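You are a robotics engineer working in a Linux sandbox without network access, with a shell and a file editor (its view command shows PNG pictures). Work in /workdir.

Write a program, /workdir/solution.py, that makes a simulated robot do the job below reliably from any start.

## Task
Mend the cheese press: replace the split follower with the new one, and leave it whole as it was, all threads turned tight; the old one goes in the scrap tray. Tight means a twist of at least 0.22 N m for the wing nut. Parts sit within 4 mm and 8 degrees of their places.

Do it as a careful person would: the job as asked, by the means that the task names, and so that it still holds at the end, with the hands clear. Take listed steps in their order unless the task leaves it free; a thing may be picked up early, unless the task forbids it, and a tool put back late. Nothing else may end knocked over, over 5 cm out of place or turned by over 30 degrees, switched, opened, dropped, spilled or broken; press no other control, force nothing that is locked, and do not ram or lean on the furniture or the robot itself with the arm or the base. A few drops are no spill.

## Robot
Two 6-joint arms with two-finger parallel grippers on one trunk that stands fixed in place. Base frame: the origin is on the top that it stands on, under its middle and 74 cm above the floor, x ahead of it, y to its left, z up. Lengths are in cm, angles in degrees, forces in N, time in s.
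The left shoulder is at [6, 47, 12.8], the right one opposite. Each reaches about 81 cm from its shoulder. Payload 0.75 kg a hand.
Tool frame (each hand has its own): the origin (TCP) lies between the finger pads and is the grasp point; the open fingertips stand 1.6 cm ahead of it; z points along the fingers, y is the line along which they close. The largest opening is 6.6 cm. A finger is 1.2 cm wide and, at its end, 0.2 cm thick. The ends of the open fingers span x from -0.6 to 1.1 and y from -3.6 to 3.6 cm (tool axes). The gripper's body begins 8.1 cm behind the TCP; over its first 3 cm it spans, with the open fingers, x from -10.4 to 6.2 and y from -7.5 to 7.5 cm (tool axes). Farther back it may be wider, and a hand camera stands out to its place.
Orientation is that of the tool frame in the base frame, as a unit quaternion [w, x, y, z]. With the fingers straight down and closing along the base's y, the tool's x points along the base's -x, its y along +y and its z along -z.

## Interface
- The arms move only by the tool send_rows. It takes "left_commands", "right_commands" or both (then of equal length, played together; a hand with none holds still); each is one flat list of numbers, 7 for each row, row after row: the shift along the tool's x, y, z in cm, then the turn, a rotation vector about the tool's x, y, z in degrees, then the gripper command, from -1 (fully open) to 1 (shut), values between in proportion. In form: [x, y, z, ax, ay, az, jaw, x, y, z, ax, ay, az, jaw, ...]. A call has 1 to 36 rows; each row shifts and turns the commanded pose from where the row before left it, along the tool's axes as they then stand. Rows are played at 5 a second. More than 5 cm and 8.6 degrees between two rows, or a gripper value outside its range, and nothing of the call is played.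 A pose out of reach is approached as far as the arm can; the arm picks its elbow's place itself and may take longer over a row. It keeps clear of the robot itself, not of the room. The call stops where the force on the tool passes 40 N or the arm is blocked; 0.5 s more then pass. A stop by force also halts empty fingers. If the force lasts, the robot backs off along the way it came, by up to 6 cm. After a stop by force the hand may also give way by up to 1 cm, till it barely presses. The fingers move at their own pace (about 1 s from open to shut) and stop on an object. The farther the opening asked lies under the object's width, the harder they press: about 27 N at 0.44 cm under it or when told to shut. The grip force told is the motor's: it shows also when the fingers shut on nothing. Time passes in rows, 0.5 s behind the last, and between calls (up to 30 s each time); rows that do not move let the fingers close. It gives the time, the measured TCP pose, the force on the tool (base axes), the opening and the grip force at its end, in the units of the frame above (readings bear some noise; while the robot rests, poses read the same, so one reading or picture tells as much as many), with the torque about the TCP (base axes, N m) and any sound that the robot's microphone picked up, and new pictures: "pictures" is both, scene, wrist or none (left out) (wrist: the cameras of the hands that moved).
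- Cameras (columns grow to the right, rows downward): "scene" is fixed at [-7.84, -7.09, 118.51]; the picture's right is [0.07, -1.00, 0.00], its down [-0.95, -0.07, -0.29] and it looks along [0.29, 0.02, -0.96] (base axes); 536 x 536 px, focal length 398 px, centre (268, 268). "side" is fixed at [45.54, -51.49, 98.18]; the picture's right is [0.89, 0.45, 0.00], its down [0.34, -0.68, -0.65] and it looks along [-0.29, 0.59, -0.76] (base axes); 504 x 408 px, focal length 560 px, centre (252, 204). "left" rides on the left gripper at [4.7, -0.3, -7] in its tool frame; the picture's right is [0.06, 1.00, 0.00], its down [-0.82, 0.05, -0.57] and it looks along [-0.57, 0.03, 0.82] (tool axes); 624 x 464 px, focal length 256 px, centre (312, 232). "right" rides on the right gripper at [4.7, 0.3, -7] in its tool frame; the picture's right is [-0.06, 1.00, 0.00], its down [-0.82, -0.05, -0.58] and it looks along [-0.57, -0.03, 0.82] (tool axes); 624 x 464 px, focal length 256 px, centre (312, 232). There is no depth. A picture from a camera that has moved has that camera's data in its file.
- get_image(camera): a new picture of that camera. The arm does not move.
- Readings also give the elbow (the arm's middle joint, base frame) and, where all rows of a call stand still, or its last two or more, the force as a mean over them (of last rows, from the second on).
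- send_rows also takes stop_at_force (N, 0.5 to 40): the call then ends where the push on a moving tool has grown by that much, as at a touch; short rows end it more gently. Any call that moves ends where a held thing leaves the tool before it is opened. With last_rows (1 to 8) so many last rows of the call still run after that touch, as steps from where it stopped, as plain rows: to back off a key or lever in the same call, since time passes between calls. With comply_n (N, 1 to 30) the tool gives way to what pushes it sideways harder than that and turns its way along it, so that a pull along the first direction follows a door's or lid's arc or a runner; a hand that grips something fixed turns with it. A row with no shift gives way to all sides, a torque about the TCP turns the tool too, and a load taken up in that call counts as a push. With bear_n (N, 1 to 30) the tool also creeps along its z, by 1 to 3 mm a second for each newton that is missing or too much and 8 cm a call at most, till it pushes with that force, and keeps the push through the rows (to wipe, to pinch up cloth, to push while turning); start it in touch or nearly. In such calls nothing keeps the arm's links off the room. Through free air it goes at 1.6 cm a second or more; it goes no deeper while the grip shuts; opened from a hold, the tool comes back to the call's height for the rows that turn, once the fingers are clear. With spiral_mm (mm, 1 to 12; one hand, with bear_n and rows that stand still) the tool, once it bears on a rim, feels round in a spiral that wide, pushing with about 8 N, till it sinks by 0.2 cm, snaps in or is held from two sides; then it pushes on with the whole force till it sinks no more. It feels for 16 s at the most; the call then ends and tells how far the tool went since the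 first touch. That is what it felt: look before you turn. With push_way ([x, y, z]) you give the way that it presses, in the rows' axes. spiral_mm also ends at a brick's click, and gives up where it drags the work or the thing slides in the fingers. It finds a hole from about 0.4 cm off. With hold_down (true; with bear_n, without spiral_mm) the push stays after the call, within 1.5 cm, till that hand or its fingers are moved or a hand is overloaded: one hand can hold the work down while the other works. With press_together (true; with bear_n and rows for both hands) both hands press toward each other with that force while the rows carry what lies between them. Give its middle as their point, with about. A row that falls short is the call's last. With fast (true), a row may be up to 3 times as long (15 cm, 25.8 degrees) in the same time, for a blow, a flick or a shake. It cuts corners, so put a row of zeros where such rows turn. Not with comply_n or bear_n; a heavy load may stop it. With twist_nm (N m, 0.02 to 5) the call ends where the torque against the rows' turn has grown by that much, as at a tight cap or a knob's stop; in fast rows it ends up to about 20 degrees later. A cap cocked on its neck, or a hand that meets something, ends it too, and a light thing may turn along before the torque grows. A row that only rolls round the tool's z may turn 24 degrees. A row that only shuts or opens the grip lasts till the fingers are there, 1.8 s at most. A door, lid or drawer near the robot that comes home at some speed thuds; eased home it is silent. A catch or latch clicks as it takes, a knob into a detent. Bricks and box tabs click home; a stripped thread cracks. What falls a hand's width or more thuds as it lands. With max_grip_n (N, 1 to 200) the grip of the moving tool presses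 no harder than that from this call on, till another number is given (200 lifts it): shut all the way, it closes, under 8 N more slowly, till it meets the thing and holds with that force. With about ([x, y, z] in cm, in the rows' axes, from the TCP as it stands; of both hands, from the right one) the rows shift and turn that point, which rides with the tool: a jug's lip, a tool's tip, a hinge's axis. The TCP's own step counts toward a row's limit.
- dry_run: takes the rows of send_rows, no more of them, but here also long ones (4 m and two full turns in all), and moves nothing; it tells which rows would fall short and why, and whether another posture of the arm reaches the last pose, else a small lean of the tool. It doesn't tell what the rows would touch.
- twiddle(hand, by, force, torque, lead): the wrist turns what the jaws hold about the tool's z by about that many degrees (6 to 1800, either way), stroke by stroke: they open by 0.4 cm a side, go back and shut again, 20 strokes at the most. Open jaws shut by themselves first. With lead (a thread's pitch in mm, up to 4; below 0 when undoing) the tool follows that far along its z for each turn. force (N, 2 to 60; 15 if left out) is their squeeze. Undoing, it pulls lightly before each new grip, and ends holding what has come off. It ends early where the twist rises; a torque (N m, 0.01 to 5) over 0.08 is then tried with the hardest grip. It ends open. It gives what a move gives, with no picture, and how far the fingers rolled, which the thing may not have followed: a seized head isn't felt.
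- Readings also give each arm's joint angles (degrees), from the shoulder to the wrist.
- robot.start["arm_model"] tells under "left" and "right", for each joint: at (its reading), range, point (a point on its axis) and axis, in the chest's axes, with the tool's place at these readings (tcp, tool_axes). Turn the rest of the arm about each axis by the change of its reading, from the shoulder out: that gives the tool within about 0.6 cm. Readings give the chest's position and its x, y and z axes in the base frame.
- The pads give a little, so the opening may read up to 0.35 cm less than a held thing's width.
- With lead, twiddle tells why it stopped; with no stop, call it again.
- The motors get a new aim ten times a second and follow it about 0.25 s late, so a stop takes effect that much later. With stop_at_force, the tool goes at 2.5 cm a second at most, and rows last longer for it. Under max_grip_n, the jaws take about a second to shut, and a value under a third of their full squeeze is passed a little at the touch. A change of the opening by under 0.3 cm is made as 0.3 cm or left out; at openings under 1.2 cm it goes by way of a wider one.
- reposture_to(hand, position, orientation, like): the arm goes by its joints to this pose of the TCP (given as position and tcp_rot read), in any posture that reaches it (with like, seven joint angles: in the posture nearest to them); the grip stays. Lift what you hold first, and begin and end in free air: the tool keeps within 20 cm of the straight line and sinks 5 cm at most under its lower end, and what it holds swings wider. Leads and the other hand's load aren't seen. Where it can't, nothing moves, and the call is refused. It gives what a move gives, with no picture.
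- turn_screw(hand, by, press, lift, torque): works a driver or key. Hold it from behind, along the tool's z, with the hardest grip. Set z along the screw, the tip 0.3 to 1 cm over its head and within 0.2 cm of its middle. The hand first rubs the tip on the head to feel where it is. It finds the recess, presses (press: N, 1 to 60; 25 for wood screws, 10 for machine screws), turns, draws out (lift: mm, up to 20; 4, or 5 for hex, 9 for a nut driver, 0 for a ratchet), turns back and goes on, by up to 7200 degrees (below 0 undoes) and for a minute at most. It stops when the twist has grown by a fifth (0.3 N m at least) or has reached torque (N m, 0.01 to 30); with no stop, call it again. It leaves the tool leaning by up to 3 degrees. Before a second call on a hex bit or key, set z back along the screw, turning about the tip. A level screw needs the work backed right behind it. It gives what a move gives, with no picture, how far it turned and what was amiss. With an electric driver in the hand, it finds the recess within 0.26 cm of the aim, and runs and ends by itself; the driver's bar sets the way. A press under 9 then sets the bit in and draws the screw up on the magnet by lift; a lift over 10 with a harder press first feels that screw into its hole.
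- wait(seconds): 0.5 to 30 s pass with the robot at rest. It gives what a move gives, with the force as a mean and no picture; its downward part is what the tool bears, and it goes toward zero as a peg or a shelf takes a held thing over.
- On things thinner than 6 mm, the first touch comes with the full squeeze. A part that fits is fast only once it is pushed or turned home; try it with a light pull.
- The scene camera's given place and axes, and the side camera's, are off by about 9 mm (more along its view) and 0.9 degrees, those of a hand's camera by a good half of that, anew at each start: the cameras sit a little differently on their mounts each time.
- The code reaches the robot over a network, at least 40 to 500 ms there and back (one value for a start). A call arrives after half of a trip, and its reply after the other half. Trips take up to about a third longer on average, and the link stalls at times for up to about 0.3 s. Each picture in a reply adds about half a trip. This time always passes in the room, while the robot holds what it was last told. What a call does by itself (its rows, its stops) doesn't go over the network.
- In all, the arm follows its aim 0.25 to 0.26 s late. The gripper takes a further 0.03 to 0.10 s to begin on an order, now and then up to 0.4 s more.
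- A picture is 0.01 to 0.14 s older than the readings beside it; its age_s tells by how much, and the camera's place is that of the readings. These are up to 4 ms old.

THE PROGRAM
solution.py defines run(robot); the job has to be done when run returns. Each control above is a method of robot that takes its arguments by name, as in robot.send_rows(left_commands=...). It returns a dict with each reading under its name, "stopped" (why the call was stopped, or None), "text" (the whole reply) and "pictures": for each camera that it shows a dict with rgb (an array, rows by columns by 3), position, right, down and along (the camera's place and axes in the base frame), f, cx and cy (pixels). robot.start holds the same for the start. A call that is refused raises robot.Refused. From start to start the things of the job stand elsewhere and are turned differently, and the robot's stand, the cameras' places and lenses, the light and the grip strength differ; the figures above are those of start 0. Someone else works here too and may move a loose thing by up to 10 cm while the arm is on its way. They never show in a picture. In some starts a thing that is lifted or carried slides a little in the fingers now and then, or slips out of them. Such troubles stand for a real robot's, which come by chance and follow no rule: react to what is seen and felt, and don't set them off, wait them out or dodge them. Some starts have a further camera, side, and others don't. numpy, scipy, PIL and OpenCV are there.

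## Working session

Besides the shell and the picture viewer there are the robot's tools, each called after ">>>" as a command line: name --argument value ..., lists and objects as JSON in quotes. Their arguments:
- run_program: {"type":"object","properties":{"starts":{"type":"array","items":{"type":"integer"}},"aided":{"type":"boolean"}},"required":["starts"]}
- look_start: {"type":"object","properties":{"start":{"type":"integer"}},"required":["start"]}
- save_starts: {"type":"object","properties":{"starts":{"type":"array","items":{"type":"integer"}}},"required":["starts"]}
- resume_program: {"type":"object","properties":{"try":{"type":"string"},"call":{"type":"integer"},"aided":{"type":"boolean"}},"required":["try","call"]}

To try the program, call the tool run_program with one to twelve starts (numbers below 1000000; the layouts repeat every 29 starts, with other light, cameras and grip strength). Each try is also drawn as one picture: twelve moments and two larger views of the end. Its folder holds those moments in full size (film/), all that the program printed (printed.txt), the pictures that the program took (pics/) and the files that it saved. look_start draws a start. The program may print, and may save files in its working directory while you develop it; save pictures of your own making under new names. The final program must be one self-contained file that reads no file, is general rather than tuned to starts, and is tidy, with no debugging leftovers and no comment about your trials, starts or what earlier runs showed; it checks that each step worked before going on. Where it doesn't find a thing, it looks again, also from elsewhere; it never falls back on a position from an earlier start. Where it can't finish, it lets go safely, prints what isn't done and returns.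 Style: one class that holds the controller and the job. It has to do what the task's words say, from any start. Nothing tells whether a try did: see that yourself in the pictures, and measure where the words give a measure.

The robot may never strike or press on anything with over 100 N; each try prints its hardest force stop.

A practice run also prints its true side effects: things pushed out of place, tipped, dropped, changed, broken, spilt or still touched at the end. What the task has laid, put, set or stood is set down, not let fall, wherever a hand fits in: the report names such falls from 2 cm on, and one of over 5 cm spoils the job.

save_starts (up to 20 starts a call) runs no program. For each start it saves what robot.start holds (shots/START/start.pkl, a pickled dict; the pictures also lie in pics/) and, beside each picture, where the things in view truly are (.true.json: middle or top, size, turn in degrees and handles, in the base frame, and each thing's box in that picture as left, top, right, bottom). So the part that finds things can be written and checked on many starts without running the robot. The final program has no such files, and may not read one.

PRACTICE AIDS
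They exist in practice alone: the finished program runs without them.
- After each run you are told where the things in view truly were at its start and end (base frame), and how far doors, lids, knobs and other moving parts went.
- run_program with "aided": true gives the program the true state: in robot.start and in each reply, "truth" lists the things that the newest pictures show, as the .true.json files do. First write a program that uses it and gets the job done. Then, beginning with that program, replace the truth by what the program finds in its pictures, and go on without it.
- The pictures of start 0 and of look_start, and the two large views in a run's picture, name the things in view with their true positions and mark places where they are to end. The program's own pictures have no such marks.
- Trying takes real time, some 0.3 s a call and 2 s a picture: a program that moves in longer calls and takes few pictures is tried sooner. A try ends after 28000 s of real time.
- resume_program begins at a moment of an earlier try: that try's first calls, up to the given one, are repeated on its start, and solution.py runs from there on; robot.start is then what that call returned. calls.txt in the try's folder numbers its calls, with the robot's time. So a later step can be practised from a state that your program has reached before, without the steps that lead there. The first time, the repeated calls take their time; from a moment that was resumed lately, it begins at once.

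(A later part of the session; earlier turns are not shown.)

```bash
cd /workdir; cat src/e_move.py
```

```text
    # ---------------------------------------------------------------- moving

    def held(self, hand):
        return next((name for name in PARTS if self.nodes[name].parent == hand), None)

    def send(self, hand, moves, **options):
        """Plays rows of shift and turn with the present grip. Returns why they were stopped, or None."""
        self.hand, arm, stopped = hand, self.arms[hand], None
        rows = [[*move, arm.jaw] for move in moves]
        while rows and not stopped:
            commands, rows = np.ravel(rows[:36]).tolist(), rows[36:]
            stopped = self.read(self.robot.send_rows(**{hand + "_commands": commands}, **options))["stopped"]
        if stopped:
            arm.lag = np.zeros(6)
        name = self.held(hand)
        if name and arm.opening < PARTS[name].width - 0.9:
            self.drop(name)
            raise Setback(f"the {name} slipped out of the fingers")
        return stopped

    def drop(self, name):
        """Guesses where a part that left the fingers has fallen: into its seat, or else on the table."""
        pose, local = self.pose(name), inv(self.pose("base")) @ self.pose(name)
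        if norm((local[:3, 3] - self.seat(name))[:2]) < 12:
            self.place(name, "base", upright(self.seat(name), yaw_of(local)), spread(1, 10))
        else:
            self.place(name, None, upright(pose[:3, 3] * (1, 1, 0), yaw_of(pose)), spread(1, 10))
        self.lost.add(name)

    def grip(self, hand, opening):
        arm = self.arms[hand]
        jaw = 1 - 2 * opening / FULL_OPENING
        if jaw != arm.jaw:
            arm.jaw = jaw
            self.send(hand, np.zeros((2, 6)))

    def wrist(self, hand):
        """How far the hand is rolled from the middle of its range, counter-clockwise from above."""
        arm = self.arms[hand]
        return to_polar(arm.shoulder, self.forward(hand, arm.angles)[0])[3]

    def roll(self, hand, angle, pace=22.5, **options):
        """Turns the hand about its fingers, counter-clockwise from above."""
        angle = np.clip(self.wrist(hand) + angle, -ROLL_LIMIT, ROLL_LIMIT) - self.wrist(hand)
        count = int(abs(angle) / pace) + 1
        return self.send(hand, [(0, 0, 0, 0, 0, -angle / count)] * count, **options)

    def follow(self, hand, poses):
        """Leads the tool through these poses. Until it is there, each joint's aim runs ahead by
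        what friction holds it back."""
        arm = self.arms[hand]
        stiction = STICTION * [1, norm((poses[-1][:3, 3] - arm.shoulder)[:2]) / 38, 1, 1, 1, 1]
        angles, lead = arm.angles, np.clip(arm.lag, -stiction, stiction) / 2
        aims = [angles + lead]
        for pose in poses:
            goal = self.inverse(hand, pose @ inv(self.nodes[hand].local), angles + arm.errors) - arm.errors
            angles, lead = goal, np.clip(lead + 8 * (goal - angles), -stiction, stiction)
            aims.append(angles + lead)
        arm.lag = angles - arm.angles
        aims = [self.forward(hand, aim)[0] for aim in (*aims, aims[-1], angles)]
        moves = [inv(a) @ b for a, b in zip(aims, aims[1:])]
        moves = np.array([np.r_[move[:3, 3], turn_of(move) / DEG] for move in moves])
        pieces = 1 + np.maximum(norm(moves[:, :3], axis=1) // 4.8, norm(moves[:, 3:], axis=1) // 8.4).astype(int)
        return self.send(hand, np.repeat(moves / pieces[:, None], pieces, axis=0))

    def path(self, hand, corners, pace):
        """Poses `pace` apart through these polar corners, each no higher than the arm reaches there."""
        shoulder, poses = self.arms[hand].shoulder, []
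        for a, b in zip(corners, corners[1:]):
            radius, azimuth, height, roll, *tilt = b - a
            length = norm([radius, azimuth * DEG * max(a[0], b[0]), height])
            swing = abs(azimuth) * np.sin(max(norm(a[4:]), norm(b[4:])) * DEG)
            count = int(max(length / pace, (norm([azimuth + roll, *tilt]) + swing) / 7)) + 1
            poses += [from_polar(shoulder, self.within_reach(hand, polar)) for polar in np.linspace(a, b, count + 1)[1:]]
        return poses

    def within_reach(self, hand, polar):
        shoulder = self.arms[hand].shoulder
        wrist = carry(from_polar(shoulder, polar), (0, 0, -HAND_LENGTH)) - shoulder
        highest = np.sqrt(max((WRIST_REACH + 0.3) ** 2 - wrist[:2] @ wrist[:2], 100))
        return polar - [0, 0, max(wrist[2] - highest, 0), 0, 0, 0]

    def move(self, hand, goal, pace=2.5):
        shoulder = self.arms[hand].shoulder
        corners = [to_polar(shoulder, self.pose(hand)), to_polar(shoulder, goal)]
        return self.follow(hand, self.path(hand, corners, pace))

    def rise(self, hand, height, pace=2.5):
        self.move(hand, raised(self.pose(hand), height), pace)

    def lower(self, hand, goal):
        """Sinks to a goal, or until the load rests, in short steps that are each steered anew."""
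        start = (self.pose(hand) - goal)[2, 3]
        for height in np.linspace(start, 0, int(max(start, 0) + 1.9))[1:]:
            self.move(hand, raised(goal, height), 0.35)
            if (self.pose(hand) - goal)[2, 3] > height + 0.5 or self.arms[hand].force[2] > CONTACT_FORCE:
                return

    def settle(self, hand, goal, tolerance, lever=3.0):
        """Moves in free air until the fingertips, and points `lever` to either side of them, are
        within `tolerance` of their goal (in height, within 0.15)."""
        points = FINGERTIP + lattice((-lever, lever), [0], [0])
        for _ in range(9):
            gaps = carry(goal, points) - carry(self.pose(hand), points)
            if norm(gaps[:, :2], axis=1).max() < tolerance and abs(gaps[:, 2]).max() < 0.15:
                return
            if self.move(hand, goal, 1.5) or self.arms[hand].force[2] > CONTACT_FORCE:
                break
        if abs(self.position(hand) - goal[:3, 3]).max() > tolerance + 0.25:
            raise Setback(f"the {hand} hand met something")

    def travel(self, hand, goal):
        """Goes up, across and down, by the shortest way that keeps hand and load clear."""
        shoulder, name = self.arms[hand].shoulder, self.held(hand)
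        room, pace = self.room(name), 2.5 if name else 3.2
        points = FINGERTIP + lattice([0], (-3.5, 0, 3.5), [0])
        if name:
            points = np.vstack([points, carry(self.nodes[name].local, self.footprint(name))])
        start, end = to_polar(shoulder, self.pose(hand)), to_polar(shoulder, goal)
        ways = []
        for height, radius in itertools.product(np.arange(max(start[2], end[2]), 38, 3), (np.inf, 42, 30)):
            a, b = (np.r_[polar[:2], height, polar[3:]] for polar in (start, end))
            drawn_in = [np.r_[radius, polar[1:]] for polar in (a, b) if polar[0] > radius]
            corners = [self.within_reach(hand, polar) for polar in (a, *drawn_in, b)]
            poses = self.path(hand, corners, pace)
            gaps = self.clearance(hand, np.array(poses), room, points)
            ways.append(((np.maximum(4 - gaps, 0) ** 3).sum() + (len(poses) + height) / 10, corners))
        corners = min(ways, key=first)[1] if ways else []
        stopped = self.follow(hand, self.path(hand, [start, *corners, self.within_reach(hand, end)], pace))
        if stopped or norm((self.pose(hand) - goal)[:2, 3]) > 2.5:
            raise Setback(f"the {hand} hand was held up on its way")

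    def rest(self, hand):
        goal = rigid(self.arms[hand].shoulder + REST) @ FINGERS_DOWN
        if norm((self.pose(hand) - goal)[:3, 3]) > 4:
            self.travel(hand, goal)

    def reach(self, hand, goal):
        """Travels once the other hand is out of the way."""
        self.rest(HANDS[hand == "left"])
        self.travel(hand, goal)
```

```bash
cd /workdir; cat src/f_job.py
```

```text
    # --------------------------------------------------------------- finding

    def calibrate_camera(self, hand):
        """Finds how a hand's camera sits on its mount, from the fingers in its picture."""
        self.grip(hand, FULL_OPENING)
        for turn in (0, 60, -120):
            self.rest(hand)
            self.roll(hand, turn)
            view, before = self.picture(hand), self.snapshot()
            shifts = lattice(steps(1.8, 0.15), steps(1.8, 0.15), steps(1.8, 0.25)) @ self.pose(view.eye)[:3, :3].T
            self.lock_on(view, [hand], [rigid(shift) for shift in shifts])
            if self.fit(view, [hand])[hand] > SURE:
                return
            self.restore(before)
        raise Unfinished(f"the {hand} hand's camera doesn't show its fingers")

    def calibrate_arm(self, hand, name):
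        """Finds an arm's joint errors by looking at a known thing from two sides."""
        turns, looks = lattice(steps(10, 0.8), steps(10, 0.8), steps(6, 3)) * DEG, 0
        for _, pose in self.vantages(self.position(name), [hand]):
            self.reach(hand, pose)
            view, before = self.picture(hand), self.snapshot()
            eye = self.pose(view.eye)
            self.lock_on(view, list(SOLIDS), [eye @ rigid(turn=turn) @ inv(eye) for turn in turns])
            if self.fit(view)[name] < SURE:
                self.restore(before)
            elif (looks := looks + 1) == 2:
                break
        if not looks:
            self.lost.add(name)
            raise Setback(f"the {hand} hand's camera doesn't show the {name}")

    def seek(self, name):
        """Looks for a thing where it last was, from several sides, and then all over the table."""
        for point, extent in ((self.position(name), 15), *((middle, 24) for middle in QUARTERS)):
            for hand, pose in self.vantages(point):
                self.grip(hand, FULL_OPENING)
                self.reach(hand, pose)
                view = self.picture(hand)
                self.loosen(hand + " arm", JOINT_ERROR / 8)
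                share, model = self.search_nearby(view, name)
                if share > FOUND:
                    self.restore(model)
                if share > FOUND or self.find(view, name, point, extent):
                    self.lost.discard(name)
                    return
        raise Unfinished(f"the {name} can't be found")

    def survey(self):
        """Finds the press, the tray and the new follower, calibrates the arms and maps the table."""
        for hand in HANDS:
            self.insist(self.calibrate_camera, hand)
        view = self.picture("scene")
        for name, seat in SEATS.items():
            if name != "new follower":
                play = spread((0.06, 0.06, 0.02), (0.05, 0.05, 5 if name in NUTS else 0.3))
                self.place(name, "base", rigid(seat), play)
        for name in ("base", "tray", "new follower"):
            self.place(name, None, rigid((*QUARTERS[0], 0)), spread(1, 1))
            if not self.find(view, name, np.mean(QUARTERS, 0), 44):
                self.insist(self.seek, name)
        hands = sorted(HANDS, key=lambda hand: norm(self.position("base") - self.arms[hand].shoulder))
        for hand, name in zip(hands, ("base", "tray")):
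            self.insist(self.calibrate_arm, hand, name)
        self.insist(self.rest, hands[1])
        self.chart(self.picture(camera) for camera in ("scene", *HANDS))
        self.reserve()

    def reserve(self):
        """Keeps room on the table for the big parts before the small ones are put down."""
        before = self.snapshot()
        for name in (*NUTS, "bar", "block"):
            self.nodes[name].solids = []
        if not self.route("split follower", "tray"):
            self.route("split follower", "relay")
        self.restore(before)
        self.route("bar", "table")

    # ------------------------------------------------------------- wing nuts

    def seat(self, name):
        """A part's place on the press."""
        return np.add(SEATS[name], (0, 0, THREAD_PITCH * np.clip(self.turns.get(name, 0), 0, THREAD_TURNS)))

    def heading(self, hand):
        return yaw_of(self.pose(hand) @ FINGERS_DOWN)

    def over_nut(self, nut, heading):
        """The tool's pose for turning a nut: its roll axis lies along the stud."""
        tips = 0.6 - 0.025 * np.clip(self.turns[nut], 0, THREAD_TURNS)
        return stance(carry(self.pose("base"), self.seat(nut) + (0, 0, tips)), heading) @ rigid((FINGERTIP[0], 0, 0))

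    def straddle(self, nut, way):
        """Sets open fingers on both sides of a nut's hub, ready to turn it this way.
        Returns the hand and the heading at which its strokes end."""
        hand, middle = self.window(nut)
        self.grip(hand, FULL_OPENING)
        self.reach(hand, raised(self.over_nut(nut, middle), 4.5))
        self.sight(hand, "base", nut)
        turn = np.clip(wrap(yaw_of(self.pose(nut)) - middle + way * 20, 180) - way * 20, -90, 90)
        self.roll(hand, turn)
        self.sight(hand, "base", nut)
        self.settle(hand, raised(self.over_nut(nut, middle + turn), 1.2), 0.3)
        self.sight(hand, "base", nut)
        self.settle(hand, self.over_nut(nut, middle + turn), 0.08)
        return hand, middle + way * 90

    def stroke(self, hand, nut, way, end, angle):
        """Grips a nut and turns it by `angle`, or up to the heading `end`. Returns whether it came tight."""
        hub = (0, 0, FINGERTIP[2])
        self.grip(hand, 0)
        if not 1.35 < self.arms[hand].opening < 2.4:
            raise Setback(f"the fingers missed the hub of the {nut}")
        start, point = self.wrist(hand), carry(self.pose(hand), hub)
        angle = min(angle, wrap(way * (end - self.heading(hand)) - 90) + 90)
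        torque, pace = (JAM_TORQUE, 22.5) if way > 0 else (TIGHT_TORQUE, 22.5 if self.turns[nut] > 0.9 else 7)
        tight = self.roll(hand, way * angle, pace, twist_nm=torque)
        if tight:
            tight = self.roll(hand, start + way * (angle + 8) - self.wrist(hand), 3, twist_nm=torque)
        turned = self.wrist(hand) - start
        self.turns[nut] += turned / 360
        if abs(turned) > 150:  # the hand has swung round the stud, which shows where that is
            shift = (point + carry(self.pose(hand), hub)) / 2 - carry(self.pose("base"), SEATS[nut])
            self.nodes["base"].local = rigid(shift * (0.6, 0.6, 0)) @ self.pose("base")
        yaw = self.heading(hand) - way * 14 - yaw_of(self.pose("base"))
        self.place(nut, "base", upright(self.seat(nut), yaw), spread((0.02, 0.02, 0.03), (0.1, 0.1, 12)))
        self.grip(hand, FULL_OPENING)
        return bool(tight)

    def wind_back(self, hand, nut, way, end):
        """Rolls the open fingers back round a nut for the next stroke."""
        self.settle(hand, self.over_nut(nut, self.heading(hand)), 0.5)
        if self.roll(hand, wrap(end - way * 90 - self.heading(hand)) - way * 90, twist_nm=0.3):
            raise Setback(f"the fingers caught beside the {nut}")
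        self.settle(hand, self.over_nut(nut, self.heading(hand)), 0.12)

    def turn_nut(self, nut, way, turns):
        """Undoes a nut (way 1) or does it up (-1), in half-turn strokes, until it is so many turns
        backed off. Returns whether it came tight first."""
        hand, end = self.straddle(nut, way)
        for _ in range(4 * int(THREAD_TURNS)):
            tight = self.stroke(hand, nut, way, end, 360 * max(way * (turns - self.turns[nut]), 0))
            if tight or way * (turns - self.turns[nut]) < 0.05:
                self.rise(hand, 4)
                self.sight(hand, "base", nut)
                return tight
            self.wind_back(hand, nut, way, end)
        raise Setback(f"the {nut} doesn't turn")

    def remove_nut(self, nut):
        if self.nodes[nut].parent == "base":
            self.turns[nut] = min(self.turns[nut], THREAD_TURNS - 0.6)
            if self.turn_nut(nut, 1, THREAD_TURNS + 0.4):
                raise Setback(f"the {nut} jams")
        self.bring(nut, "table")
        self.turns[nut] = THREAD_TURNS

    def run_down(self, nut, turns=-0.03):
        """Turns a nut down to the bar. Returns whether it came tight there."""
        tight = self.turn_nut(nut, -1, turns)
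        if tight and self.turns[nut] > 1:
            raise Setback(f"the {nut} binds before it is down")
        return tight

    def tighten(self, nut):
        if not self.run_down(nut, min(self.turns[nut], 0) - 1.5):
            raise Setback(f"the {nut} doesn't come tight")

    # -------------------------------------------------------------- carrying

    def take(self, name, plan):
        """Grips a part as planned and lifts it clear."""
        part, node, hand = PARTS[name], self.nodes[name], plan.hand
        self.grip(hand, part.opening)
        self.reach(hand, raised(self.pose(name) @ plan.grasp, 7))
        self.sight(hand, name)
        self.move(hand, raised(self.pose(name) @ plan.grasp, part.height - part.tips + 0.7))
        self.sight(hand, name)
        self.settle(hand, self.pose(name) @ plan.grasp, 0.1)
        self.grip(hand, 0)
        if abs(self.arms[hand].opening - part.width) > 0.6:
            raise Setback(f"the fingers missed the {name}")
        self.loosen(name, spread((0.13, 0.13, 0.01), (0.1, 0.1, 40 / part.length)))
        self.sight(hand, name)
        origin, start = SimpleNamespace(goal=None, parent=node.parent, local=node.local), self.pose(hand)
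        self.targets = [plan, plan, origin]
        self.hand_on(name, hand, spread(0.06, 1.5))
        if origin.parent == "base":
            self.rise(hand, part.entry + 1.5 - self.position(name)[2], 0.5)
            if "base" in self.recognise(self.picture(hand), ["base", name]) or self.position(name)[2] < part.entry:
                self.lower(hand, start)
                self.hand_on(name, "base", spread(0.3, 5))
                raise Setback(f"the {name} doesn't come off")
        else:
            self.rise(hand, 2, 0.5)

    def carrying(self, name, parent, local, height):
        """The tool's pose that has the held part at a height over this pose."""
        return raised(self.pose(parent) @ local, height) @ inv(self.nodes[name].local)

    def insert(self, name, local):
        """Starts the held part into the press. Where it catches, tries a little to each side."""
        part, hand = PARTS[name], self.nodes[name].parent
        goal, entry = partial(self.carrying, name, "base", local), part.entry - local[2, 3]
        self.reach(hand, self.beside(hand, goal(entry + 1.8)))
        self.sight(hand, name, "base")
        self.settle(hand, goal(entry + 0.7), 0.12)
        self.sight(hand, name)
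        for aside in 0.15 * np.array([(0, 0, 0), (1, 0, 0), (-1, 0, 0), (0, 1, 0), (0, -1, 0)]):
            self.settle(hand, goal(entry + 0.3) @ rigid(aside), 0.06, 10 if name == "bar" else 1)
            self.lower(hand, goal(entry - 0.6) @ rigid(aside))
            self.sight(hand, name)
            if carry(self.pose(name), self.footprint(name))[:, 2].max() < part.entry - 0.15:
                return
        raise Setback(f"the {name} doesn't go into the press")

    def put(self, name, parent, local):
        """Sets the held part down at a pose on the press, in the tray or on the table, and lets go."""
        part, hand, goal = PARTS[name], self.nodes[name].parent, partial(self.carrying, name, parent, local)
        if parent == "base":
            self.insert(name, local)
        else:
            self.reach(hand, goal(3.5))
            self.sight(hand, name, parent or name)
        unguided = parent == "base" and part.round  # no stud centres these parts
        for play in (0.13, 0.2, TOLERANCE):
            if unguided:
                self.lower(hand, goal(0.4))
                self.settle(hand, goal(0.4), 0.08, 1)
            self.lower(hand, goal(-0.1))
            self.sight(hand, name)
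            if self.sits(name, parent, local, play if unguided else TOLERANCE):
                break
        else:
            raise Setback(f"the {name} doesn't go down into its place")
        self.hand_on(name, parent, spread(0.15, 2))
        self.assume(name, local, spread((10, 10, 0.05), (0.2, 0.2, 90)))
        self.grip(hand, part.opening)
        self.rise(hand, part.height - part.tips + 2, 1.5)
        self.sight(hand, name)

    def sits(self, name, parent, local, play):
        """Whether a part is down and level at this pose; on the press, no more than `play` aside."""
        gap = inv(self.pose(parent) @ local) @ self.pose(name)
        aside, above = (play, TOLERANCE) if parent == "base" else (2, 0.6)
        return norm(gap[:2, 3]) < aside and gap[2, 3] < above and tilt_of(gap) < 4 + 30 / PARTS[name].length

    def bring(self, name, goal):
        """Takes a part from wherever it is to its goal, by way of a relay spot if one hand can't."""
        for _ in range(3):
            if self.nodes[name].parent not in HANDS:
                plan = self.route(name, goal) or self.route(name, "relay")
                if not plan:
                    break
                self.take(name, plan)
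            target, self.targets = self.targets[0], self.targets[1:] or self.targets
            self.put(name, target.parent, target.local)
            self.spots.pop(name, None)
            if target.goal == goal:
                return
        raise Unfinished(f"the {name} can't be brought to the {goal}")

    # --------------------------------------------------------------- the job

    def back_off(self):
        if not self.held(self.hand):
            self.grip(self.hand, FULL_OPENING)
        self.rise(self.hand, 4, 1)

    def insist(self, step, *arguments):
        """Carries out a step. After a setback, backs off, finds what is lost and has another go."""
        trouble = None
        for _ in range(ATTEMPTS):
            try:
                if trouble:
                    self.back_off()
                    for name in [] if self.held(self.hand) else sorted(self.lost):
                        self.seek(name)
                return step(*arguments)
            except Setback as setback:
                trouble = str(setback)
                print(f"Setback: {trouble}.")
        raise Unfinished(trouble)

    def inspect(self):
        """Looks the press over, and takes the hands away."""
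        names = ("new follower", "block", "bar", *NUTS)
        for hand, pose in self.vantages(self.position("base"))[:1]:
            self.reach(hand, pose)
            self.sight(hand, "base", "bar")
        for hand in HANDS:
            self.rest(hand)
        for name in names:
            if not self.sits(name, "base", rigid(SEATS[name]), TOLERANCE):
                raise Unfinished(f"the {name} isn't in its place")

    def let_go(self):
        """Lowers whatever is held until it rests, opens the fingers and takes the hands away."""
        hand, name = self.hand, self.held(self.hand)
        with suppress(Setback):
            if name:
                self.lower(hand, raised(self.pose(hand), -self.position(name)[2]))
                self.hand_on(name, None, spread(0.15, 2))
        with suppress(Setback):
            self.back_off()
            self.rest(hand)

    def mend(self):
        tasks = [
            ("find the press, the tray and the new follower", self.survey),
            *((f"take off the {nut}", self.remove_nut, nut) for nut in NUTS),
            *((f"take off the {name}", self.bring, name, "table") for name in ("bar", "block")),
            ("put the split follower in the scrap tray", self.bring, "split follower", "tray"),
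            *((f"fit the {name}", self.bring, name, "press") for name in ("new follower", "block", "bar", NUTS[0])),
            ("run the first nut down", self.run_down, NUTS[0]),
            ("fit the second nut", self.bring, NUTS[1], "press"),
            *((f"tighten the {nut}", self.tighten, nut) for nut in reversed(NUTS)),
            ("make sure that the second nut is still tight", self.tighten, NUTS[1]),
            ("look the press over", self.inspect),
        ]
        for done, (_, step, *arguments) in enumerate(tasks):
            try:
                self.insist(step, *arguments)
            except (Unfinished, self.robot.Refused) as reason:
                print(f"Stopped, as {reason}. Not done: {'; '.join(task[0] for task in tasks[done:])}.")
                self.let_go()
                return
        print("The press is mended.")


def run(robot):
    PressMender(robot).mend()
```

```bash
cd /workdir; diff -r src src_bak_016; ls dev; cat dev/build.sh dev/harness.py
```

```text
diff -r src/a_head.py src_bak_016/a_head.py
13d12
< import operator
28d26
< first = operator.itemgetter(0)
101,104d98
< def tipped(angle, height=0.0):
<     return rigid((0, 0, height), (angle * DEG, 0, 0))
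< 
< 
236c230
<     "block": [drum("wood", 2.42, (0.15, 4.97)), drum("hole", 1.2, (0.13, 0.16))],
---
>     "block": [drum("wood", 2.42, (0.15, 4.97))],
243,245c237,244
< # How the parts are handled. tips: the fingertips' height over the foot; width: what they grip;
< # opening: how wide they come; entry: the height at which the foot enters the press;
< # toppled: how else the part may come to rest; waist: where on its axis it is gripped then.
---
> 
> def handling(length, breadth, height, tips, width, opening, entry, round_):
>     """A part's size; the fingertips' height over its foot, the width gripped and the opening
>     to come with; and the height over the table at which its foot enters the press."""
>     return SimpleNamespace(length=length, breadth=breadth, height=height, tips=tips, width=width,
>                            opening=opening, entry=entry, round=round_)
> 
> 
247,258c246,249
<     **dict.fromkeys(NUTS, SimpleNamespace(
<         length=4.4, breadth=1.8, height=2.5, round=False, tips=0.3, width=1.8, opening=4.4, entry=STUD_TOP,
<         toppled=[tipped(90, 0.9), tipped(119, 1.37)], waist=0.15)),
<     **dict.fromkeys(FOLLOWERS, SimpleNamespace(
<         length=10, breadth=10, height=3.1, round=True, tips=1.6, width=2.0, opening=5.0, entry=11.4,
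<         toppled=[])),
<     "bar": SimpleNamespace(
<         length=24.4, breadth=3.2, height=1.8, round=False, tips=0.35, width=3.2, opening=5.6, entry=STUD_TOP,
<         toppled=[tipped(90, 1.6)], waist=0.9),
<     "block": SimpleNamespace(
<         length=4.8, breadth=4.8, height=5.0, round=True, tips=3.0, width=4.8, opening=FULL_OPENING, entry=12.1,
<         toppled=[tipped(90, 2.42), tipped(179.9, 5)], waist=2.5),
---
>     **dict.fromkeys(NUTS, handling(4.4, 1.8, 2.5, 0.3, 1.8, 4.4, STUD_TOP, False)),
>     **dict.fromkeys(FOLLOWERS, handling(10, 10, 3.1, 1.6, 2.0, 5.0, 11.4, True)),
>     "bar": handling(24.4, 3.2, 1.8, 0.35, 3.2, 5.6, STUD_TOP, False),
>     "block": handling(4.8, 4.8, 5.0, 3.0, 4.8, FULL_OPENING, 12.1, True),
265c256
< def strike(solid, origin, ways, up):
---
> def strike(solid, origin, ways):
272c263
<         face = (solid.planes[entries.argmax(1), :3] @ up < 0.6).astype(int)
---
>         face = (solid.planes[entries.argmax(1), 2] < 0.6).astype(int)
282c273
<         face = np.where(in_bore, 2, (near == ends.min(0)) == (abs(up[2]) < 0.6))
---
>         face = np.where(in_bore, 2, near != ends.min(0))
diff -r src/b_model.py src_bak_016/b_model.py
18d17
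<         self.fallen = set()  # parts that fell and haven't been picked up since
119d117
<         """Adds to a node's uncertainty; for things, along the base's axes."""
121,122c119
<         axes = np.kron(np.eye(2), self.pose(name)[:3, :3]) if name in SOLIDS else np.eye(6)
<         self.covariance[slot, slot] += axes.T @ np.diag(deviations ** 2) @ axes
---
>         self.covariance[slot, slot] += np.diag(deviations ** 2)
diff -r src/c_see.py src_bak_016/c_see.py
23c23
<                 distance, face = strike(solid, carry(back, eye), ways @ back[:3, :3].T, back[:3, 2])
---
>                 distance, face = strike(solid, carry(back, eye), ways @ back[:3, :3].T)
117c117
<     def search(self, view, name, poses, shifts, deviations, hiding=None):
---
>     def search(self, view, name, poses, shifts, deviations, names=None):
125c125
<             edges = self.edges(view, self.family(name), hiding, spacing=6)
---
>             edges = self.edges(view, self.family(name), names, spacing=6)
134c134
<             outcomes.append((self.fit(view)[name], self.snapshot()))
---
>             outcomes.append((self.fit(view, names)[name], self.snapshot()))
136c136
<         return max(outcomes, key=first)
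---
>         return max(outcomes, key=lambda outcome: outcome[0])
146c146
<         pivot, turns = rigid(pose[:3, 3]), steps(10, 1) * (40 / LENGTHS[name]) if name in SYMMETRIES else [0]
---
>         pivot, turns = pose, steps(10, 1) * (40 / LENGTHS[name]) if name in SYMMETRIES else [0]
157,175c157,168
<         """Seeks a thing up to `extent` from a point. One that fell may lie on others, and on any
<         side. Returns the best share of its outline, and the model for that."""
<         before, fallen, long = self.snapshot(), name in self.fallen, LENGTHS[name] > 6
<         span = steps(extent, min(LENGTHS[name] / 12.5, 0.8))
<         places, heights = (*point[:2], 0) + lattice(span, span, [0]), self.heights(name)
<         places[:, 2] = look_up(ndimage.grey_opening(heights, 3), places.round())
<         twins = [self.position(nut) for nut in NUTS if nut != name]
<         places = places[inside(view, self.project(view, places)) & (places[:, 2] < (12 if fallen else 1))
<                         & (norm(places[:, None] - twins, axis=2) > 3).all(1)]
<         outcomes, self.nodes[name].parent = [(0, before)], None
<         tilt = 10 if fallen and name != "block" else 0.02
<         deviations = spread((10, 10, 1 if fallen and long else 0.03), (tilt, tilt, 10))
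<         for rest in [np.eye(4), *(PARTS[name].toppled if fallen else [])] if len(places) > 9 else []:
<             period = SYMMETRIES.get(name, 1) if abs(rest[2, 2]) > 0.9 else 360
<             middle = np.median(places, 0)
<             poses = [upright(middle, yaw) @ rest for yaw in np.arange(0, period, 7.5 if long else 15)]
<             outcomes.append(self.search(view, name, poses, places - middle, deviations, self.family(name)))
<         self.restore(before)
<         return max(outcomes, key=first)
---
>         """Seeks a thing on the table, up to `extent` from a point. Returns whether it is there."""
>         before, step = self.snapshot(), min(LENGTHS[name] / 12.5, 0.8)
>         places = (*point[:2], 0) + lattice(steps(extent, step), steps(extent, step), [0])
>         places = places[inside(view, self.project(view, places)) & (look_up(self.heights(name), places) < 1)]
>         if len(places) < 10:
>             return False
>         middle, self.nodes[name].parent = places.mean(0), None
>         poses = [upright(middle, yaw) for yaw in np.arange(0, SYMMETRIES.get(name, 1), 7.5)]
>         share, model = self.search(view, name, poses, places - middle,
>                                    spread((10, 10, 0.01), (0.02, 0.02, 10)), self.family(name))
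>         self.restore(model if share > FOUND else before)
>         return share > FOUND
diff -r src/d_map.py src_bak_016/d_map.py
38c38
<                     distance = strike(solid, carry(back, sky), ways @ back[:3, :3].T, back[:3, 2])[0]
---
>                     distance = strike(solid, carry(back, sky), ways @ back[:3, :3].T)[0]
161c161
<         for cost, hand, heading, tips in sorted(options, key=first):
---
>         for cost, hand, heading, tips in sorted(options, key=lambda option: option[0]):
diff -r src/e_move.py src_bak_016/e_move.py
128c128
<         corners = min(ways, key=first)[1] if ways else []
---
>         corners = min(ways, key=lambda way: way[0])[1] if ways else []
diff -r src/f_job.py src_bak_016/f_job.py
183c183
<         self.loosen(name, spread((0.13, 0.13, 0.01), (0.1, 0.1, 40 / part.length)))
---
>         self.loosen(name, spread((0.12, 0.15, 0.01), (0.1, 0.1, 40 / part.length)))
308a309
>         first, second = NUTS
314,318c315,319
<             *((f"fit the {name}", self.bring, name, "press") for name in ("new follower", "block", "bar", NUTS[0])),
<             ("run the first nut down", self.run_down, NUTS[0]),
<             ("fit the second nut", self.bring, NUTS[1], "press"),
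<             *((f"tighten the {nut}", self.tighten, nut) for nut in reversed(NUTS)),
<             ("make sure that the second nut is still tight", self.tighten, NUTS[1]),
---
>             *((f"fit the {name}", self.bring, name, "press") for name in ("new follower", "block", "bar", first)),
>             (f"run the {first} down", self.run_down, first),
>             (f"fit the {second}", self.bring, second, "press"),
>             *((f"tighten the {nut}", self.tighten, nut) for nut in (second, first)),
>             (f"make sure that the {second} is still tight", self.tighten, second),
bm.py
bm2.py
bm3.py
build.sh
carry.py
chg.py
crops.py
dr.py
ds.py
e1.py
e2.py
e3.py
e4.py
ed.py
ev.py
exp_base.py
fd.py
fing0.py
fing1.py
harness.py
inh.py
lv.py
mont.py
mould.py
nutlog.py
ov.py
plot.py
rp.py
show.sh
st.py
sv.py
sv2.py
sv3.py
t0.py
t1.py
t10.py
t11.py
t12.py
t13.py
t14.py
t15.py
t16.py
t17.py
t18.py
t2.py
t20.py
t3.py
t4.py
t5.py
t6.py
t7.py
t8.py
t9.py
tl.py
tq.py
tx.py
v0.py
worst.py
x1.py
x2.py
x3.py
x4.py
x5.py
xr.py
#!/bin/bash
cd /workdir
cat src/[a-z]_*.py > solution.py
[ "$1" = final ] || cat dev/harness.py >> solution.py
python3 -c "import solution" && rm -rf __pycache__


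# ======================= dev harness
import pickle, time, traceback, inspect
np.set_printoptions(precision=2, suppress=True, linewidth=220)
class Rec:
    def __init__(s, robot):
        s.r = robot; s.start = robot.start; s.Refused = robot.Refused; s.calls = []; s.truth = robot.start.get('truth'); s.clock = 0; s.snaps = []; s.after = {}; s.J = None
    def __getattr__(s, name):
        def call(**kw):
            assert len(s.calls) < 1300, 'call limit'
            if s.calls and s.calls[-1][0] == 'get_image': s.after[len(s.calls)] = s.J.snapshot()
            o = getattr(s.r, name)(**kw)
            slim = {k: v for k, v in o.items() if k != 'pictures'}
            slim['pictures'] = {c: {k: v for k, v in p.items() if k != 'rgb'} for c, p in (o.get('pictures') or {}).items()}
            s.calls.append((name, kw, slim, where()))
            if o.get('truth'): s.truth = o['truth']
            s.clock = o.get('clock', s.clock)
            if name == 'send_rows':
                h = 'left' if 'left_commands' in kw else 'right'
                snd = [l for l in o['text'].split('\n') if 'sound' in l or 'heard' in l]
                print(len(s.calls), 't%.0f' % s.clock, where(), h[0], len(kw[h + '_commands']) // 7, np.array(o[h + '_position']), 'F', np.array(o[h + '_wrist_force']), 'Tz', o[h + '_ft_torque'][2], 'w', o[h + '_gripper_width'], ('STOP ' + o['stopped'][:110]) if o['stopped'] else '', *snd)
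            return o
        return call
def where():
    f = inspect.currentframe(); out = []
    while f:
        n = f.f_code.co_name
        if n == 'mend': break
        if n not in ('where', 'call', 'send', 'follow', 'wrapped', 'picture', '<genexpr>', '<lambda>', 'insist', 'sight', 'recognise', 'remove_nut', 'run_down'): out.append(n)
        f = f.f_back
    return '/'.join(out[::-1][-4:])
TRUE = {'base': ('press base', 9.25), 'new follower': ('new follower', 1.55), 'split follower': ('split follower', 1.55), 'block': ('pusher block', 2.5), 'bar': ('press bar', 0.9), 'first nut': ('wing nut', 1.22), 'second nut': ('wing nut', 1.22), 'mould': ('cheese mould', 4), 'tray': ('scrap', .4)}
def versus(J, truth, names):
    out = ''
    for n in names:
        if n in TRUE and truth:
            c = carry(J.pose(n), (0, 0, TRUE[n][1])); ts = [t for t in truth if t['name'] == TRUE[n][0]]
            if ts:
                t = min(ts, key=lambda t: norm(t.get('centre', t.get('top')) - c))
                out += ' | %s %s' % (n, c - t.get('centre', t.get('top')))
                if n in ('base', 'bar') + NUTS: out += ' y%.1f' % wrap(yaw_of(J.pose(n)) - t['yaw'], 180)
                if t.get('tilt') or tilt_of(J.pose(n)) > 1: out += ' tilt %.1f/%s' % (tilt_of(J.pose(n)), t.get('tilt'))
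    return out
PROBE = False
def probe(J, R):
    for nut, way in ((NUTS[1], -1), (NUTS[0], 1)):
        hand, end = J.straddle(nut, way); J.grip(hand, 0); out = []
        def yaw():
            T = R.truth; return min([t for t in T if t['name'] == 'wing nut'], key=lambda t: norm(t['centre'] - J.position(nut)))['yaw'] - [t for t in T if t['name'] == 'press base'][0]['yaw']
        y0 = yaw(); b0 = [t for t in R.truth if t['name'] == 'press base'][0]['yaw']
        for _ in range(22):
            J.roll(hand, way * 2.5); d = wrap(yaw() - y0); db = wrap([t for t in R.truth if t['name'] == 'press base'][0]['yaw'] - b0); out.append('%.2f/%.0f/%.0f' % (J.arms[hand].twist, d, db))
            if abs(d) > 6 or abs(J.arms[hand].twist) > 0.6 or abs(db) > 3: break
        print('PROBE', way, *out); J.grip(hand, FULL_OPENING); J.rise(hand, 4)
def run(robot):
    R = Rec(robot); J = R.J = PressMender(R); t0 = time.time()
    pic, fit, settle = J.picture, J.fit, J.settle
    def picture(camera):
        v = pic(camera); R.snaps.append((len(R.calls), camera, where(), J.snapshot(), J.table, J.clutter, dict(J.spots))); return v
    def wrapped(view, names=None):
        o = fit(view, names)
        if 'search' not in where(): print('  FIT', len(R.calls), where(), {k[:6]: round(float(v), 2) for k, v in sorted(o.items())}, versus(J, R.truth, sorted(o)))
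        return o
    J.picture, J.fit = picture, wrapped
    def wrapped(hand, goal, *a, **k):
        o = settle(hand, goal, *a, **k); print('  SETTLED', (J.pose(hand) - goal)[:3, 3], turn_of(inv(goal) @ J.pose(hand)) / DEG); return o
    J.settle = wrapped
    search = J.search
    def wrapped(view, name, *a):
        o = search(view, name, *a); b = J.snapshot(); J.restore(o[1]); print('  SEARCH', len(R.calls), where(), name, '%.2f' % o[0], versus(J, R.truth, [name, 'base'])); J.restore(b); return o
    J.search = wrapped
    for E in (Setback, Unfinished):
        E.__init__ = lambda s, *a: print('!!!!', type(s).__name__, len(R.calls), *a)
    try:
        J.mend()
        print('MENDED at call', len(R.calls), J.turns)
        if PROBE and max(J.turns.values()) < 1 and J.nodes['new follower'].parent == 'base': probe(J, R)
    except Exception: print('!!!! CRASH', traceback.format_exc())
    finally:
        R.snaps.append((len(R.calls), None, 'end', J.snapshot(), J.table, J.clutter, dict(J.spots)))
        st = dict(robot.start); st['pictures'] = {c: {k: v for k, v in p.items() if k != 'rgb'} for c, p in st['pictures'].items()}
        pickle.dump((st, R.calls, R.snaps, R.after), open('log.pkl', 'wb'))
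        print('END clock', R.clock, 'real %.0f' % (time.time() - t0), 'cpu %.0f' % time.process_time(), 'pictures', len(R.snaps)); print(' ' * 3000)
```

```bash
cd /workdir/dev; cat fd.py dr.py x4.py x5.py t17.py ed.py rp.py
```

```text
from dr import *
import multiprocessing as mp,os
cv2.setNumThreads(1)
def E(k,d): return float(os.environ.get(k,d))
exec(os.environ.get('X',''))
C=[c for c in cases() if any(k in c.name for k in sys.argv[1:]) and len(c.R.truth(c.ns[0]))>5 and (E('G',1) or not c.good)]
def one(k):
    c=C[k];out=[];t0=time.time();prev=None
    def rep(J,s):
        d=carry(J.pose(c.name),(0,0,TRUE[c.name][1]))-p
        return '%.2f d%3.1f z%+.1f t%3.0f'%(s,min(norm(d[:2]),9.9),d[2],tilt_of(J.pose(c.name)))
    for n in c.ns[1:4]:
        J,v=c.R.at(n);J.nodes[c.name].solids=[];J.recognise(v,[v.eye.split()[0]]);p=c.t['centre']+offset(c,J,n);J.fallen.add(c.name)
        s,m=J.find(v,c.name,p+(3,4,0),15);J.restore(m);out.append(rep(J,s))
        if prev is None and s>SURE: prev=J,n
    if prev and len(c.ns)==5:
        J,n=prev
        for k in range(n+1,c.ns[-1]):
            if c.R.calls[k-1][0]=='send_rows': J.read(c.R.calls[k-1][2])
        v=c.R.view(c.ns[-1])
        for h in HANDS: J.nodes[h].solids=finger_solids(6.6) if v.eye.startswith(h) else []
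        J.recognise(v,[c.name]);b=J.snapshot();s=J.fit(v)[c.name];J.restore(b);out.append('CLOSE '+rep(J,s))
    return '%-7s %-6s t%3d z%4.1f | '%(c.id,c.name[:5],c.t['tilt'],c.t['foot_top_z'][0])+' | '.join(out)
if __name__=='__main__':
  with mp.Pool(2) as p: print(*p.map(one,range(len(C))),sep='\n')
"""the drop data set"""
from rp import *
import re
def cases(pat='017*'):
    out=[]
    for R in runs(pat):
        L=open(R.dir+'/printed.txt').read().split('\n')
        for i,l in enumerate(L):
            if l.startswith('DROP'): frm=np.array(re.search(r'from \[(.*?)\]',l).group(1).split(),float)
            m=re.match(r'LIES (\d+) (.*?) (\{.*)',l)
            if not m: continue
            n,name,t=int(m.group(1)),m.group(2),eval(m.group(3))
            if t['centre'][2]<0: continue
            ns=[n]
            for s in R.snaps:
                if s[0]>n:
                    if s[2] or s[1] in('scene',None): break
                    ns.append(s[0])
            out.append(SimpleNamespace(R=R,name=name,t=t,ns=ns,frm=frm,good=t['tilt']<3 and t['foot_top_z'][0]<.2,id=R.name[9:]+':%d'%n))
    return out
def offset(c,J,n):
    b=[t for t in c.R.truth(c.ns[0]) if t['name']=='press base'][0];return (J.position('base')-b['centre'])*(1,1,0)
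if __name__=='__main__':
    ims=[]
    for c in cases():
        if c.good or not any(k in c.name for k in sys.argv[2:]) or (c.t['tilt']==0 and c.t['foot_top_z'][0] in(15.2,10.2,9.0,17.7)): continue
        for n in (c.ns+[c.ns[-1]]*5)[:5]:
            J,v=c.R.at(n);p=c.t['centre']+offset(c,J,n);px=J.project(v,p).clip(20,v.size-20);r=max(LENGTHS[c.name]*.6,4)*v.focal/norm(p-J.position(v.eye))
            im=cv2.getRectSubPix(c.R.rgb(n,v.eye.split()[0]),(int(2*r),)*2,tuple(map(float,px)));im=cv2.resize(im,(130,130),interpolation=cv2.INTER_CUBIC)
            cv2.putText(im,'%s:%d t%d'%(c.R.name[9:],n,c.t['tilt']),(2,10),0,.35,(0,255,0));ims.append(im)
    grid(ims,int(sys.argv[1]))

# ======================= drop experiment
def inject(J, rng, lo=0, hi=18):
    """Makes the next travel with a load lose it at a random row."""
    R = J.robot; send = J.send; J.armed = False
    def dropping(hand, moves, **o):
        name = J.held(hand)
        if not (J.armed and name and where().endswith('travel/dropping')): return send(hand, moves, **o)
        J.armed = False; k = int(min(rng.integers(lo, hi), len(moves) - 1)); J.hand = hand
        rows = [[*m, 1] for m in moves[:k]] + [[*m, 1 - 2 * (J.arms[hand].opening + 1.0) / FULL_OPENING] for m in [*moves[k:k + 2], np.zeros(6), np.zeros(6), np.zeros(6)]] + [[0] * 6 + [1]] * 2
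        J.read(R.send_rows(**{hand + '_commands': np.ravel(rows).tolist()})); J.arms[hand].lag = np.zeros(6)
        J.dropped = J.position(name)
        try: send(hand, np.zeros((5, 6)))
        finally:
            t = truly(J, name, J.dropped); b = truly(J, 'base', 0)
            print('DROP', len(R.calls), name, 'row', k, 'from', J.dropped, 'to', t and (t['centre'], 'tilt', t['tilt'], t['foot_top_z'], 'press', carry(inv(upright(b['centre'], b['yaw'])), t['centre'])[:2].round(1).tolist()))
    J.send = dropping
def truly(J, name, near):
    ts = [t for t in J.robot.truth if t['name'] == TRUE[name][0]]
    if name in NUTS and len(ts) > 1:
        other = J.position(NUTS[name == NUTS[0]]); return max(ts, key=lambda t: norm(t['centre'] - other))
    return ts[0] if ts else None
def mend(J):
    R = J.robot; rng = np.random.default_rng(int(abs(R.start['pictures']['scene']['position'][0]) * 1000)); inject(J, rng)
    J.insist(J.survey); J.picture('scene'); off = (J.position('base') - truly(J, 'base', 0)['centre']) * (1, 1, 0)
    for name in (*NUTS, 'bar', 'block', *FOLLOWERS):
        try:
            if name in NUTS: J.insist(J.turn_nut, name, 1, THREAD_TURNS + 0.4)
            for phase in range(3):
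                goal = 'tray' if name == 'split follower' else 'table' if J.nodes[name].parent == 'base' else 'press'
                plan = J.route(name, goal) or J.route(name, 'relay')
                if not plan: print('NOPLAN', name); break
                J.take(name, plan); J.armed = True
                try: J.put(name, plan.parent, plan.local)
                except Setback: pass
                J.back_off(); J.rest(J.hand); J.picture('scene'); t = truly(J, name, 0); J.lost.clear()
                print('LIES', len(R.calls), name, t)
                if not t or t['centre'][2] < 0: J.nodes[name].solids = []; break
                p = np.array(t['centre']) + off
                J.place(name, None, upright((*p[:2], t['foot_top_z'][0]), t['yaw']), spread((.5, .5, .01), (.02, .02, 3)))
                good = t['tilt'] < 3 and t['foot_top_z'][0] < 0.2
                if not good: J.nodes[name].solids = []
                for hand, pose in J.vantages(p)[:1 if good else 3]:
                    J.grip(hand, FULL_OPENING); J.reach(hand, pose); v = J.picture(hand); J.recognise(v, [hand])
                if not good:
                    room = J.room(None); tips = np.r_[p[:2], t['foot_top_z'][1] + 5]
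                    c, hand, h = min((J.strain(hand, tips[None], h, 0, room, 0)[0], hand, h) for hand in HANDS for h in range(0, 360, 15))
                    if c < 30 and look_up(room, tips[None])[0] > 4.5: J.grip(hand, FULL_OPENING); J.reach(hand, stance(tips, h)); J.picture(hand)
                    print('PICS', len(R.calls)); break
                if not J.find(v, name, p, 4): break
        except (Setback, Unfinished) as e:
            J.let_go()
PressMender.mend = mend
from rp import *
import multiprocessing as mp
cv2.setNumThreads(1)
def one(k):
    st=pickle.load(open(f'/workdir/shots/{k}/start.pkl','rb'));T=json.load(open(glob.glob(f'/workdir/shots/{k}/pics/*scene.true.json')[0]))
    T=T if isinstance(T,list) else [v for v in T.values() if isinstance(v,list)][0]
    J=PressMender(SimpleNamespace(start=st,get_image=lambda camera:st));J.grip=J.rest=J.roll=lambda *a:None;out=[str(k)];t=time.time()
    fit,search=J.fit,J.search
    def f(v,n=None):
        o=fit(v,n)
        if n and n[0] in HANDS: out.append('%.2f'%o[n[0]])
        return o
    def s(*a):
        o=search(*a);out.append('%.2f'%o[0]);return o
    J.fit,J.search=f,s
    def ca(h,n):
        out.append('| %s'%h[0]+''.join(' %.0f/%.0f'%(norm((p[:3,3]-J.position(n))[:2]),to_polar(J.arms[h].shoulder,p)[3]) for _,p in J.vantages(J.position(n),[h])))
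    J.calibrate_arm=ca;J.chart=J.reserve=lambda *a:None;J.seek=lambda n:out.append('SEEK '+n)
    try: J.survey()
    except Unfinished as e: out.append(str(e))
    for n in ('base','tray','new follower'):
        t_=[x for x in T if x['name']==TRUE[n][0]]
        out.append('%.1f'%norm((J.position(n)-t_[0].get('centre',t_[0].get('top')))[:2]) if t_ else '-')
    return ' '.join(out)+' %.0fs'%(time.time()-t)
with mp.Pool(2) as p: print(*p.map(one,range(29)),sep='\n')
def sub(f,a,b,n=1):
    f='/workdir/src/'+f if '/' not in f else f
    s=open(f).read()
    assert s.count(a)>=1,('missing',f,a[:60])
    assert n==0 or s.count(a)==n,('count',s.count(a),a[:60])
    open(f,'w').write(s.replace(a,b))
def meth(f,name,new):
    """replace a whole method/function"""
    import re
    f='/workdir/src/'+f;s=open(f).read()
    m=re.search(r'^( *)def '+name+r'\(',s,re.M);assert m,name
    ind=len(m.group(1));e=re.search(r'\n\n+(?= {0,%d}[^ \n])|\n*\Z'%ind,s[m.start():])
    open(f,'w').write(s[:m.start()]+new.strip('\n')+s[m.start()+e.start():] if new else s[:m.start()]+s[m.start()+e.end():])
"""Offline access to logged runs."""
import glob,pickle,sys,time,json
from lv import grid,zoom
exec(''.join(open(f).read() for f in sorted(glob.glob('/workdir/src/[a-z]_*.py'))))
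exec(open('/workdir/dev/harness.py').read())
class Run:
    def __init__(s,name):
        s.dir=sorted(glob.glob('/workdir/runs/'+name))[0];s.name=s.dir.split('/')[-1]
        s.start,s.calls,s.snaps,s.after=(*pickle.load(open(s.dir+'/log.pkl','rb')),{})[:4]
    def rgb(s,n,c):
        fs=sorted(glob.glob(f'{s.dir}/pics/*_{c}.png'),key=lambda f:int(f.split('/')[-1].split('_')[0]))
        return cv2.imread(fs[sum(c in x[2]['pictures'] for x in s.calls[:n])])[...,::-1].copy()
    def view(s,n):
        (c,p),=s.calls[n-1][2]['pictures'].items();return make_view(c,dict(p,rgb=s.rgb(n,c)))
    def truth(s,n): return s.calls[n-1][2].get('truth')
    def at(s,n=None):
        sn=s.snaps[-1] if n is None else [x for x in s.snaps if x[0]==n][0]
        J=PressMender(SimpleNamespace(start=s.start));J.restore(sn[3]);J.table,J.clutter,J.spots=sn[4:7];J.spots=dict(J.spots)
        for k in SOLIDS:
            if J.nodes[k].solids: J.nodes[k].solids=SOLIDS[k]
        return J,(s.view(sn[0]) if sn[1] else None)
def runs(pat): return [Run(d.split('/')[-1]) for d in sorted(glob.glob('/workdir/runs/'+pat),key=lambda d:(d.split('/')[-1][:3],int(d.split('start')[-1]))) if glob.glob(d+'/log.pkl')]
def draw(J,v,sc=1,crop=None,txt=None,names=None):
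    im=zoom((v.image-15).clip(0,255).astype(np.uint8),sc,crop,txt);o=np.array(crop[:2]) if crop else 0
    for p in (J.edges(v,names or list(J.nodes)).pixel-o+.5)*sc-.5: cv2.circle(im,tuple((p*16).round().astype(int)),12,(0,255,255),-1,cv2.LINE_AA,4)
    return im
```

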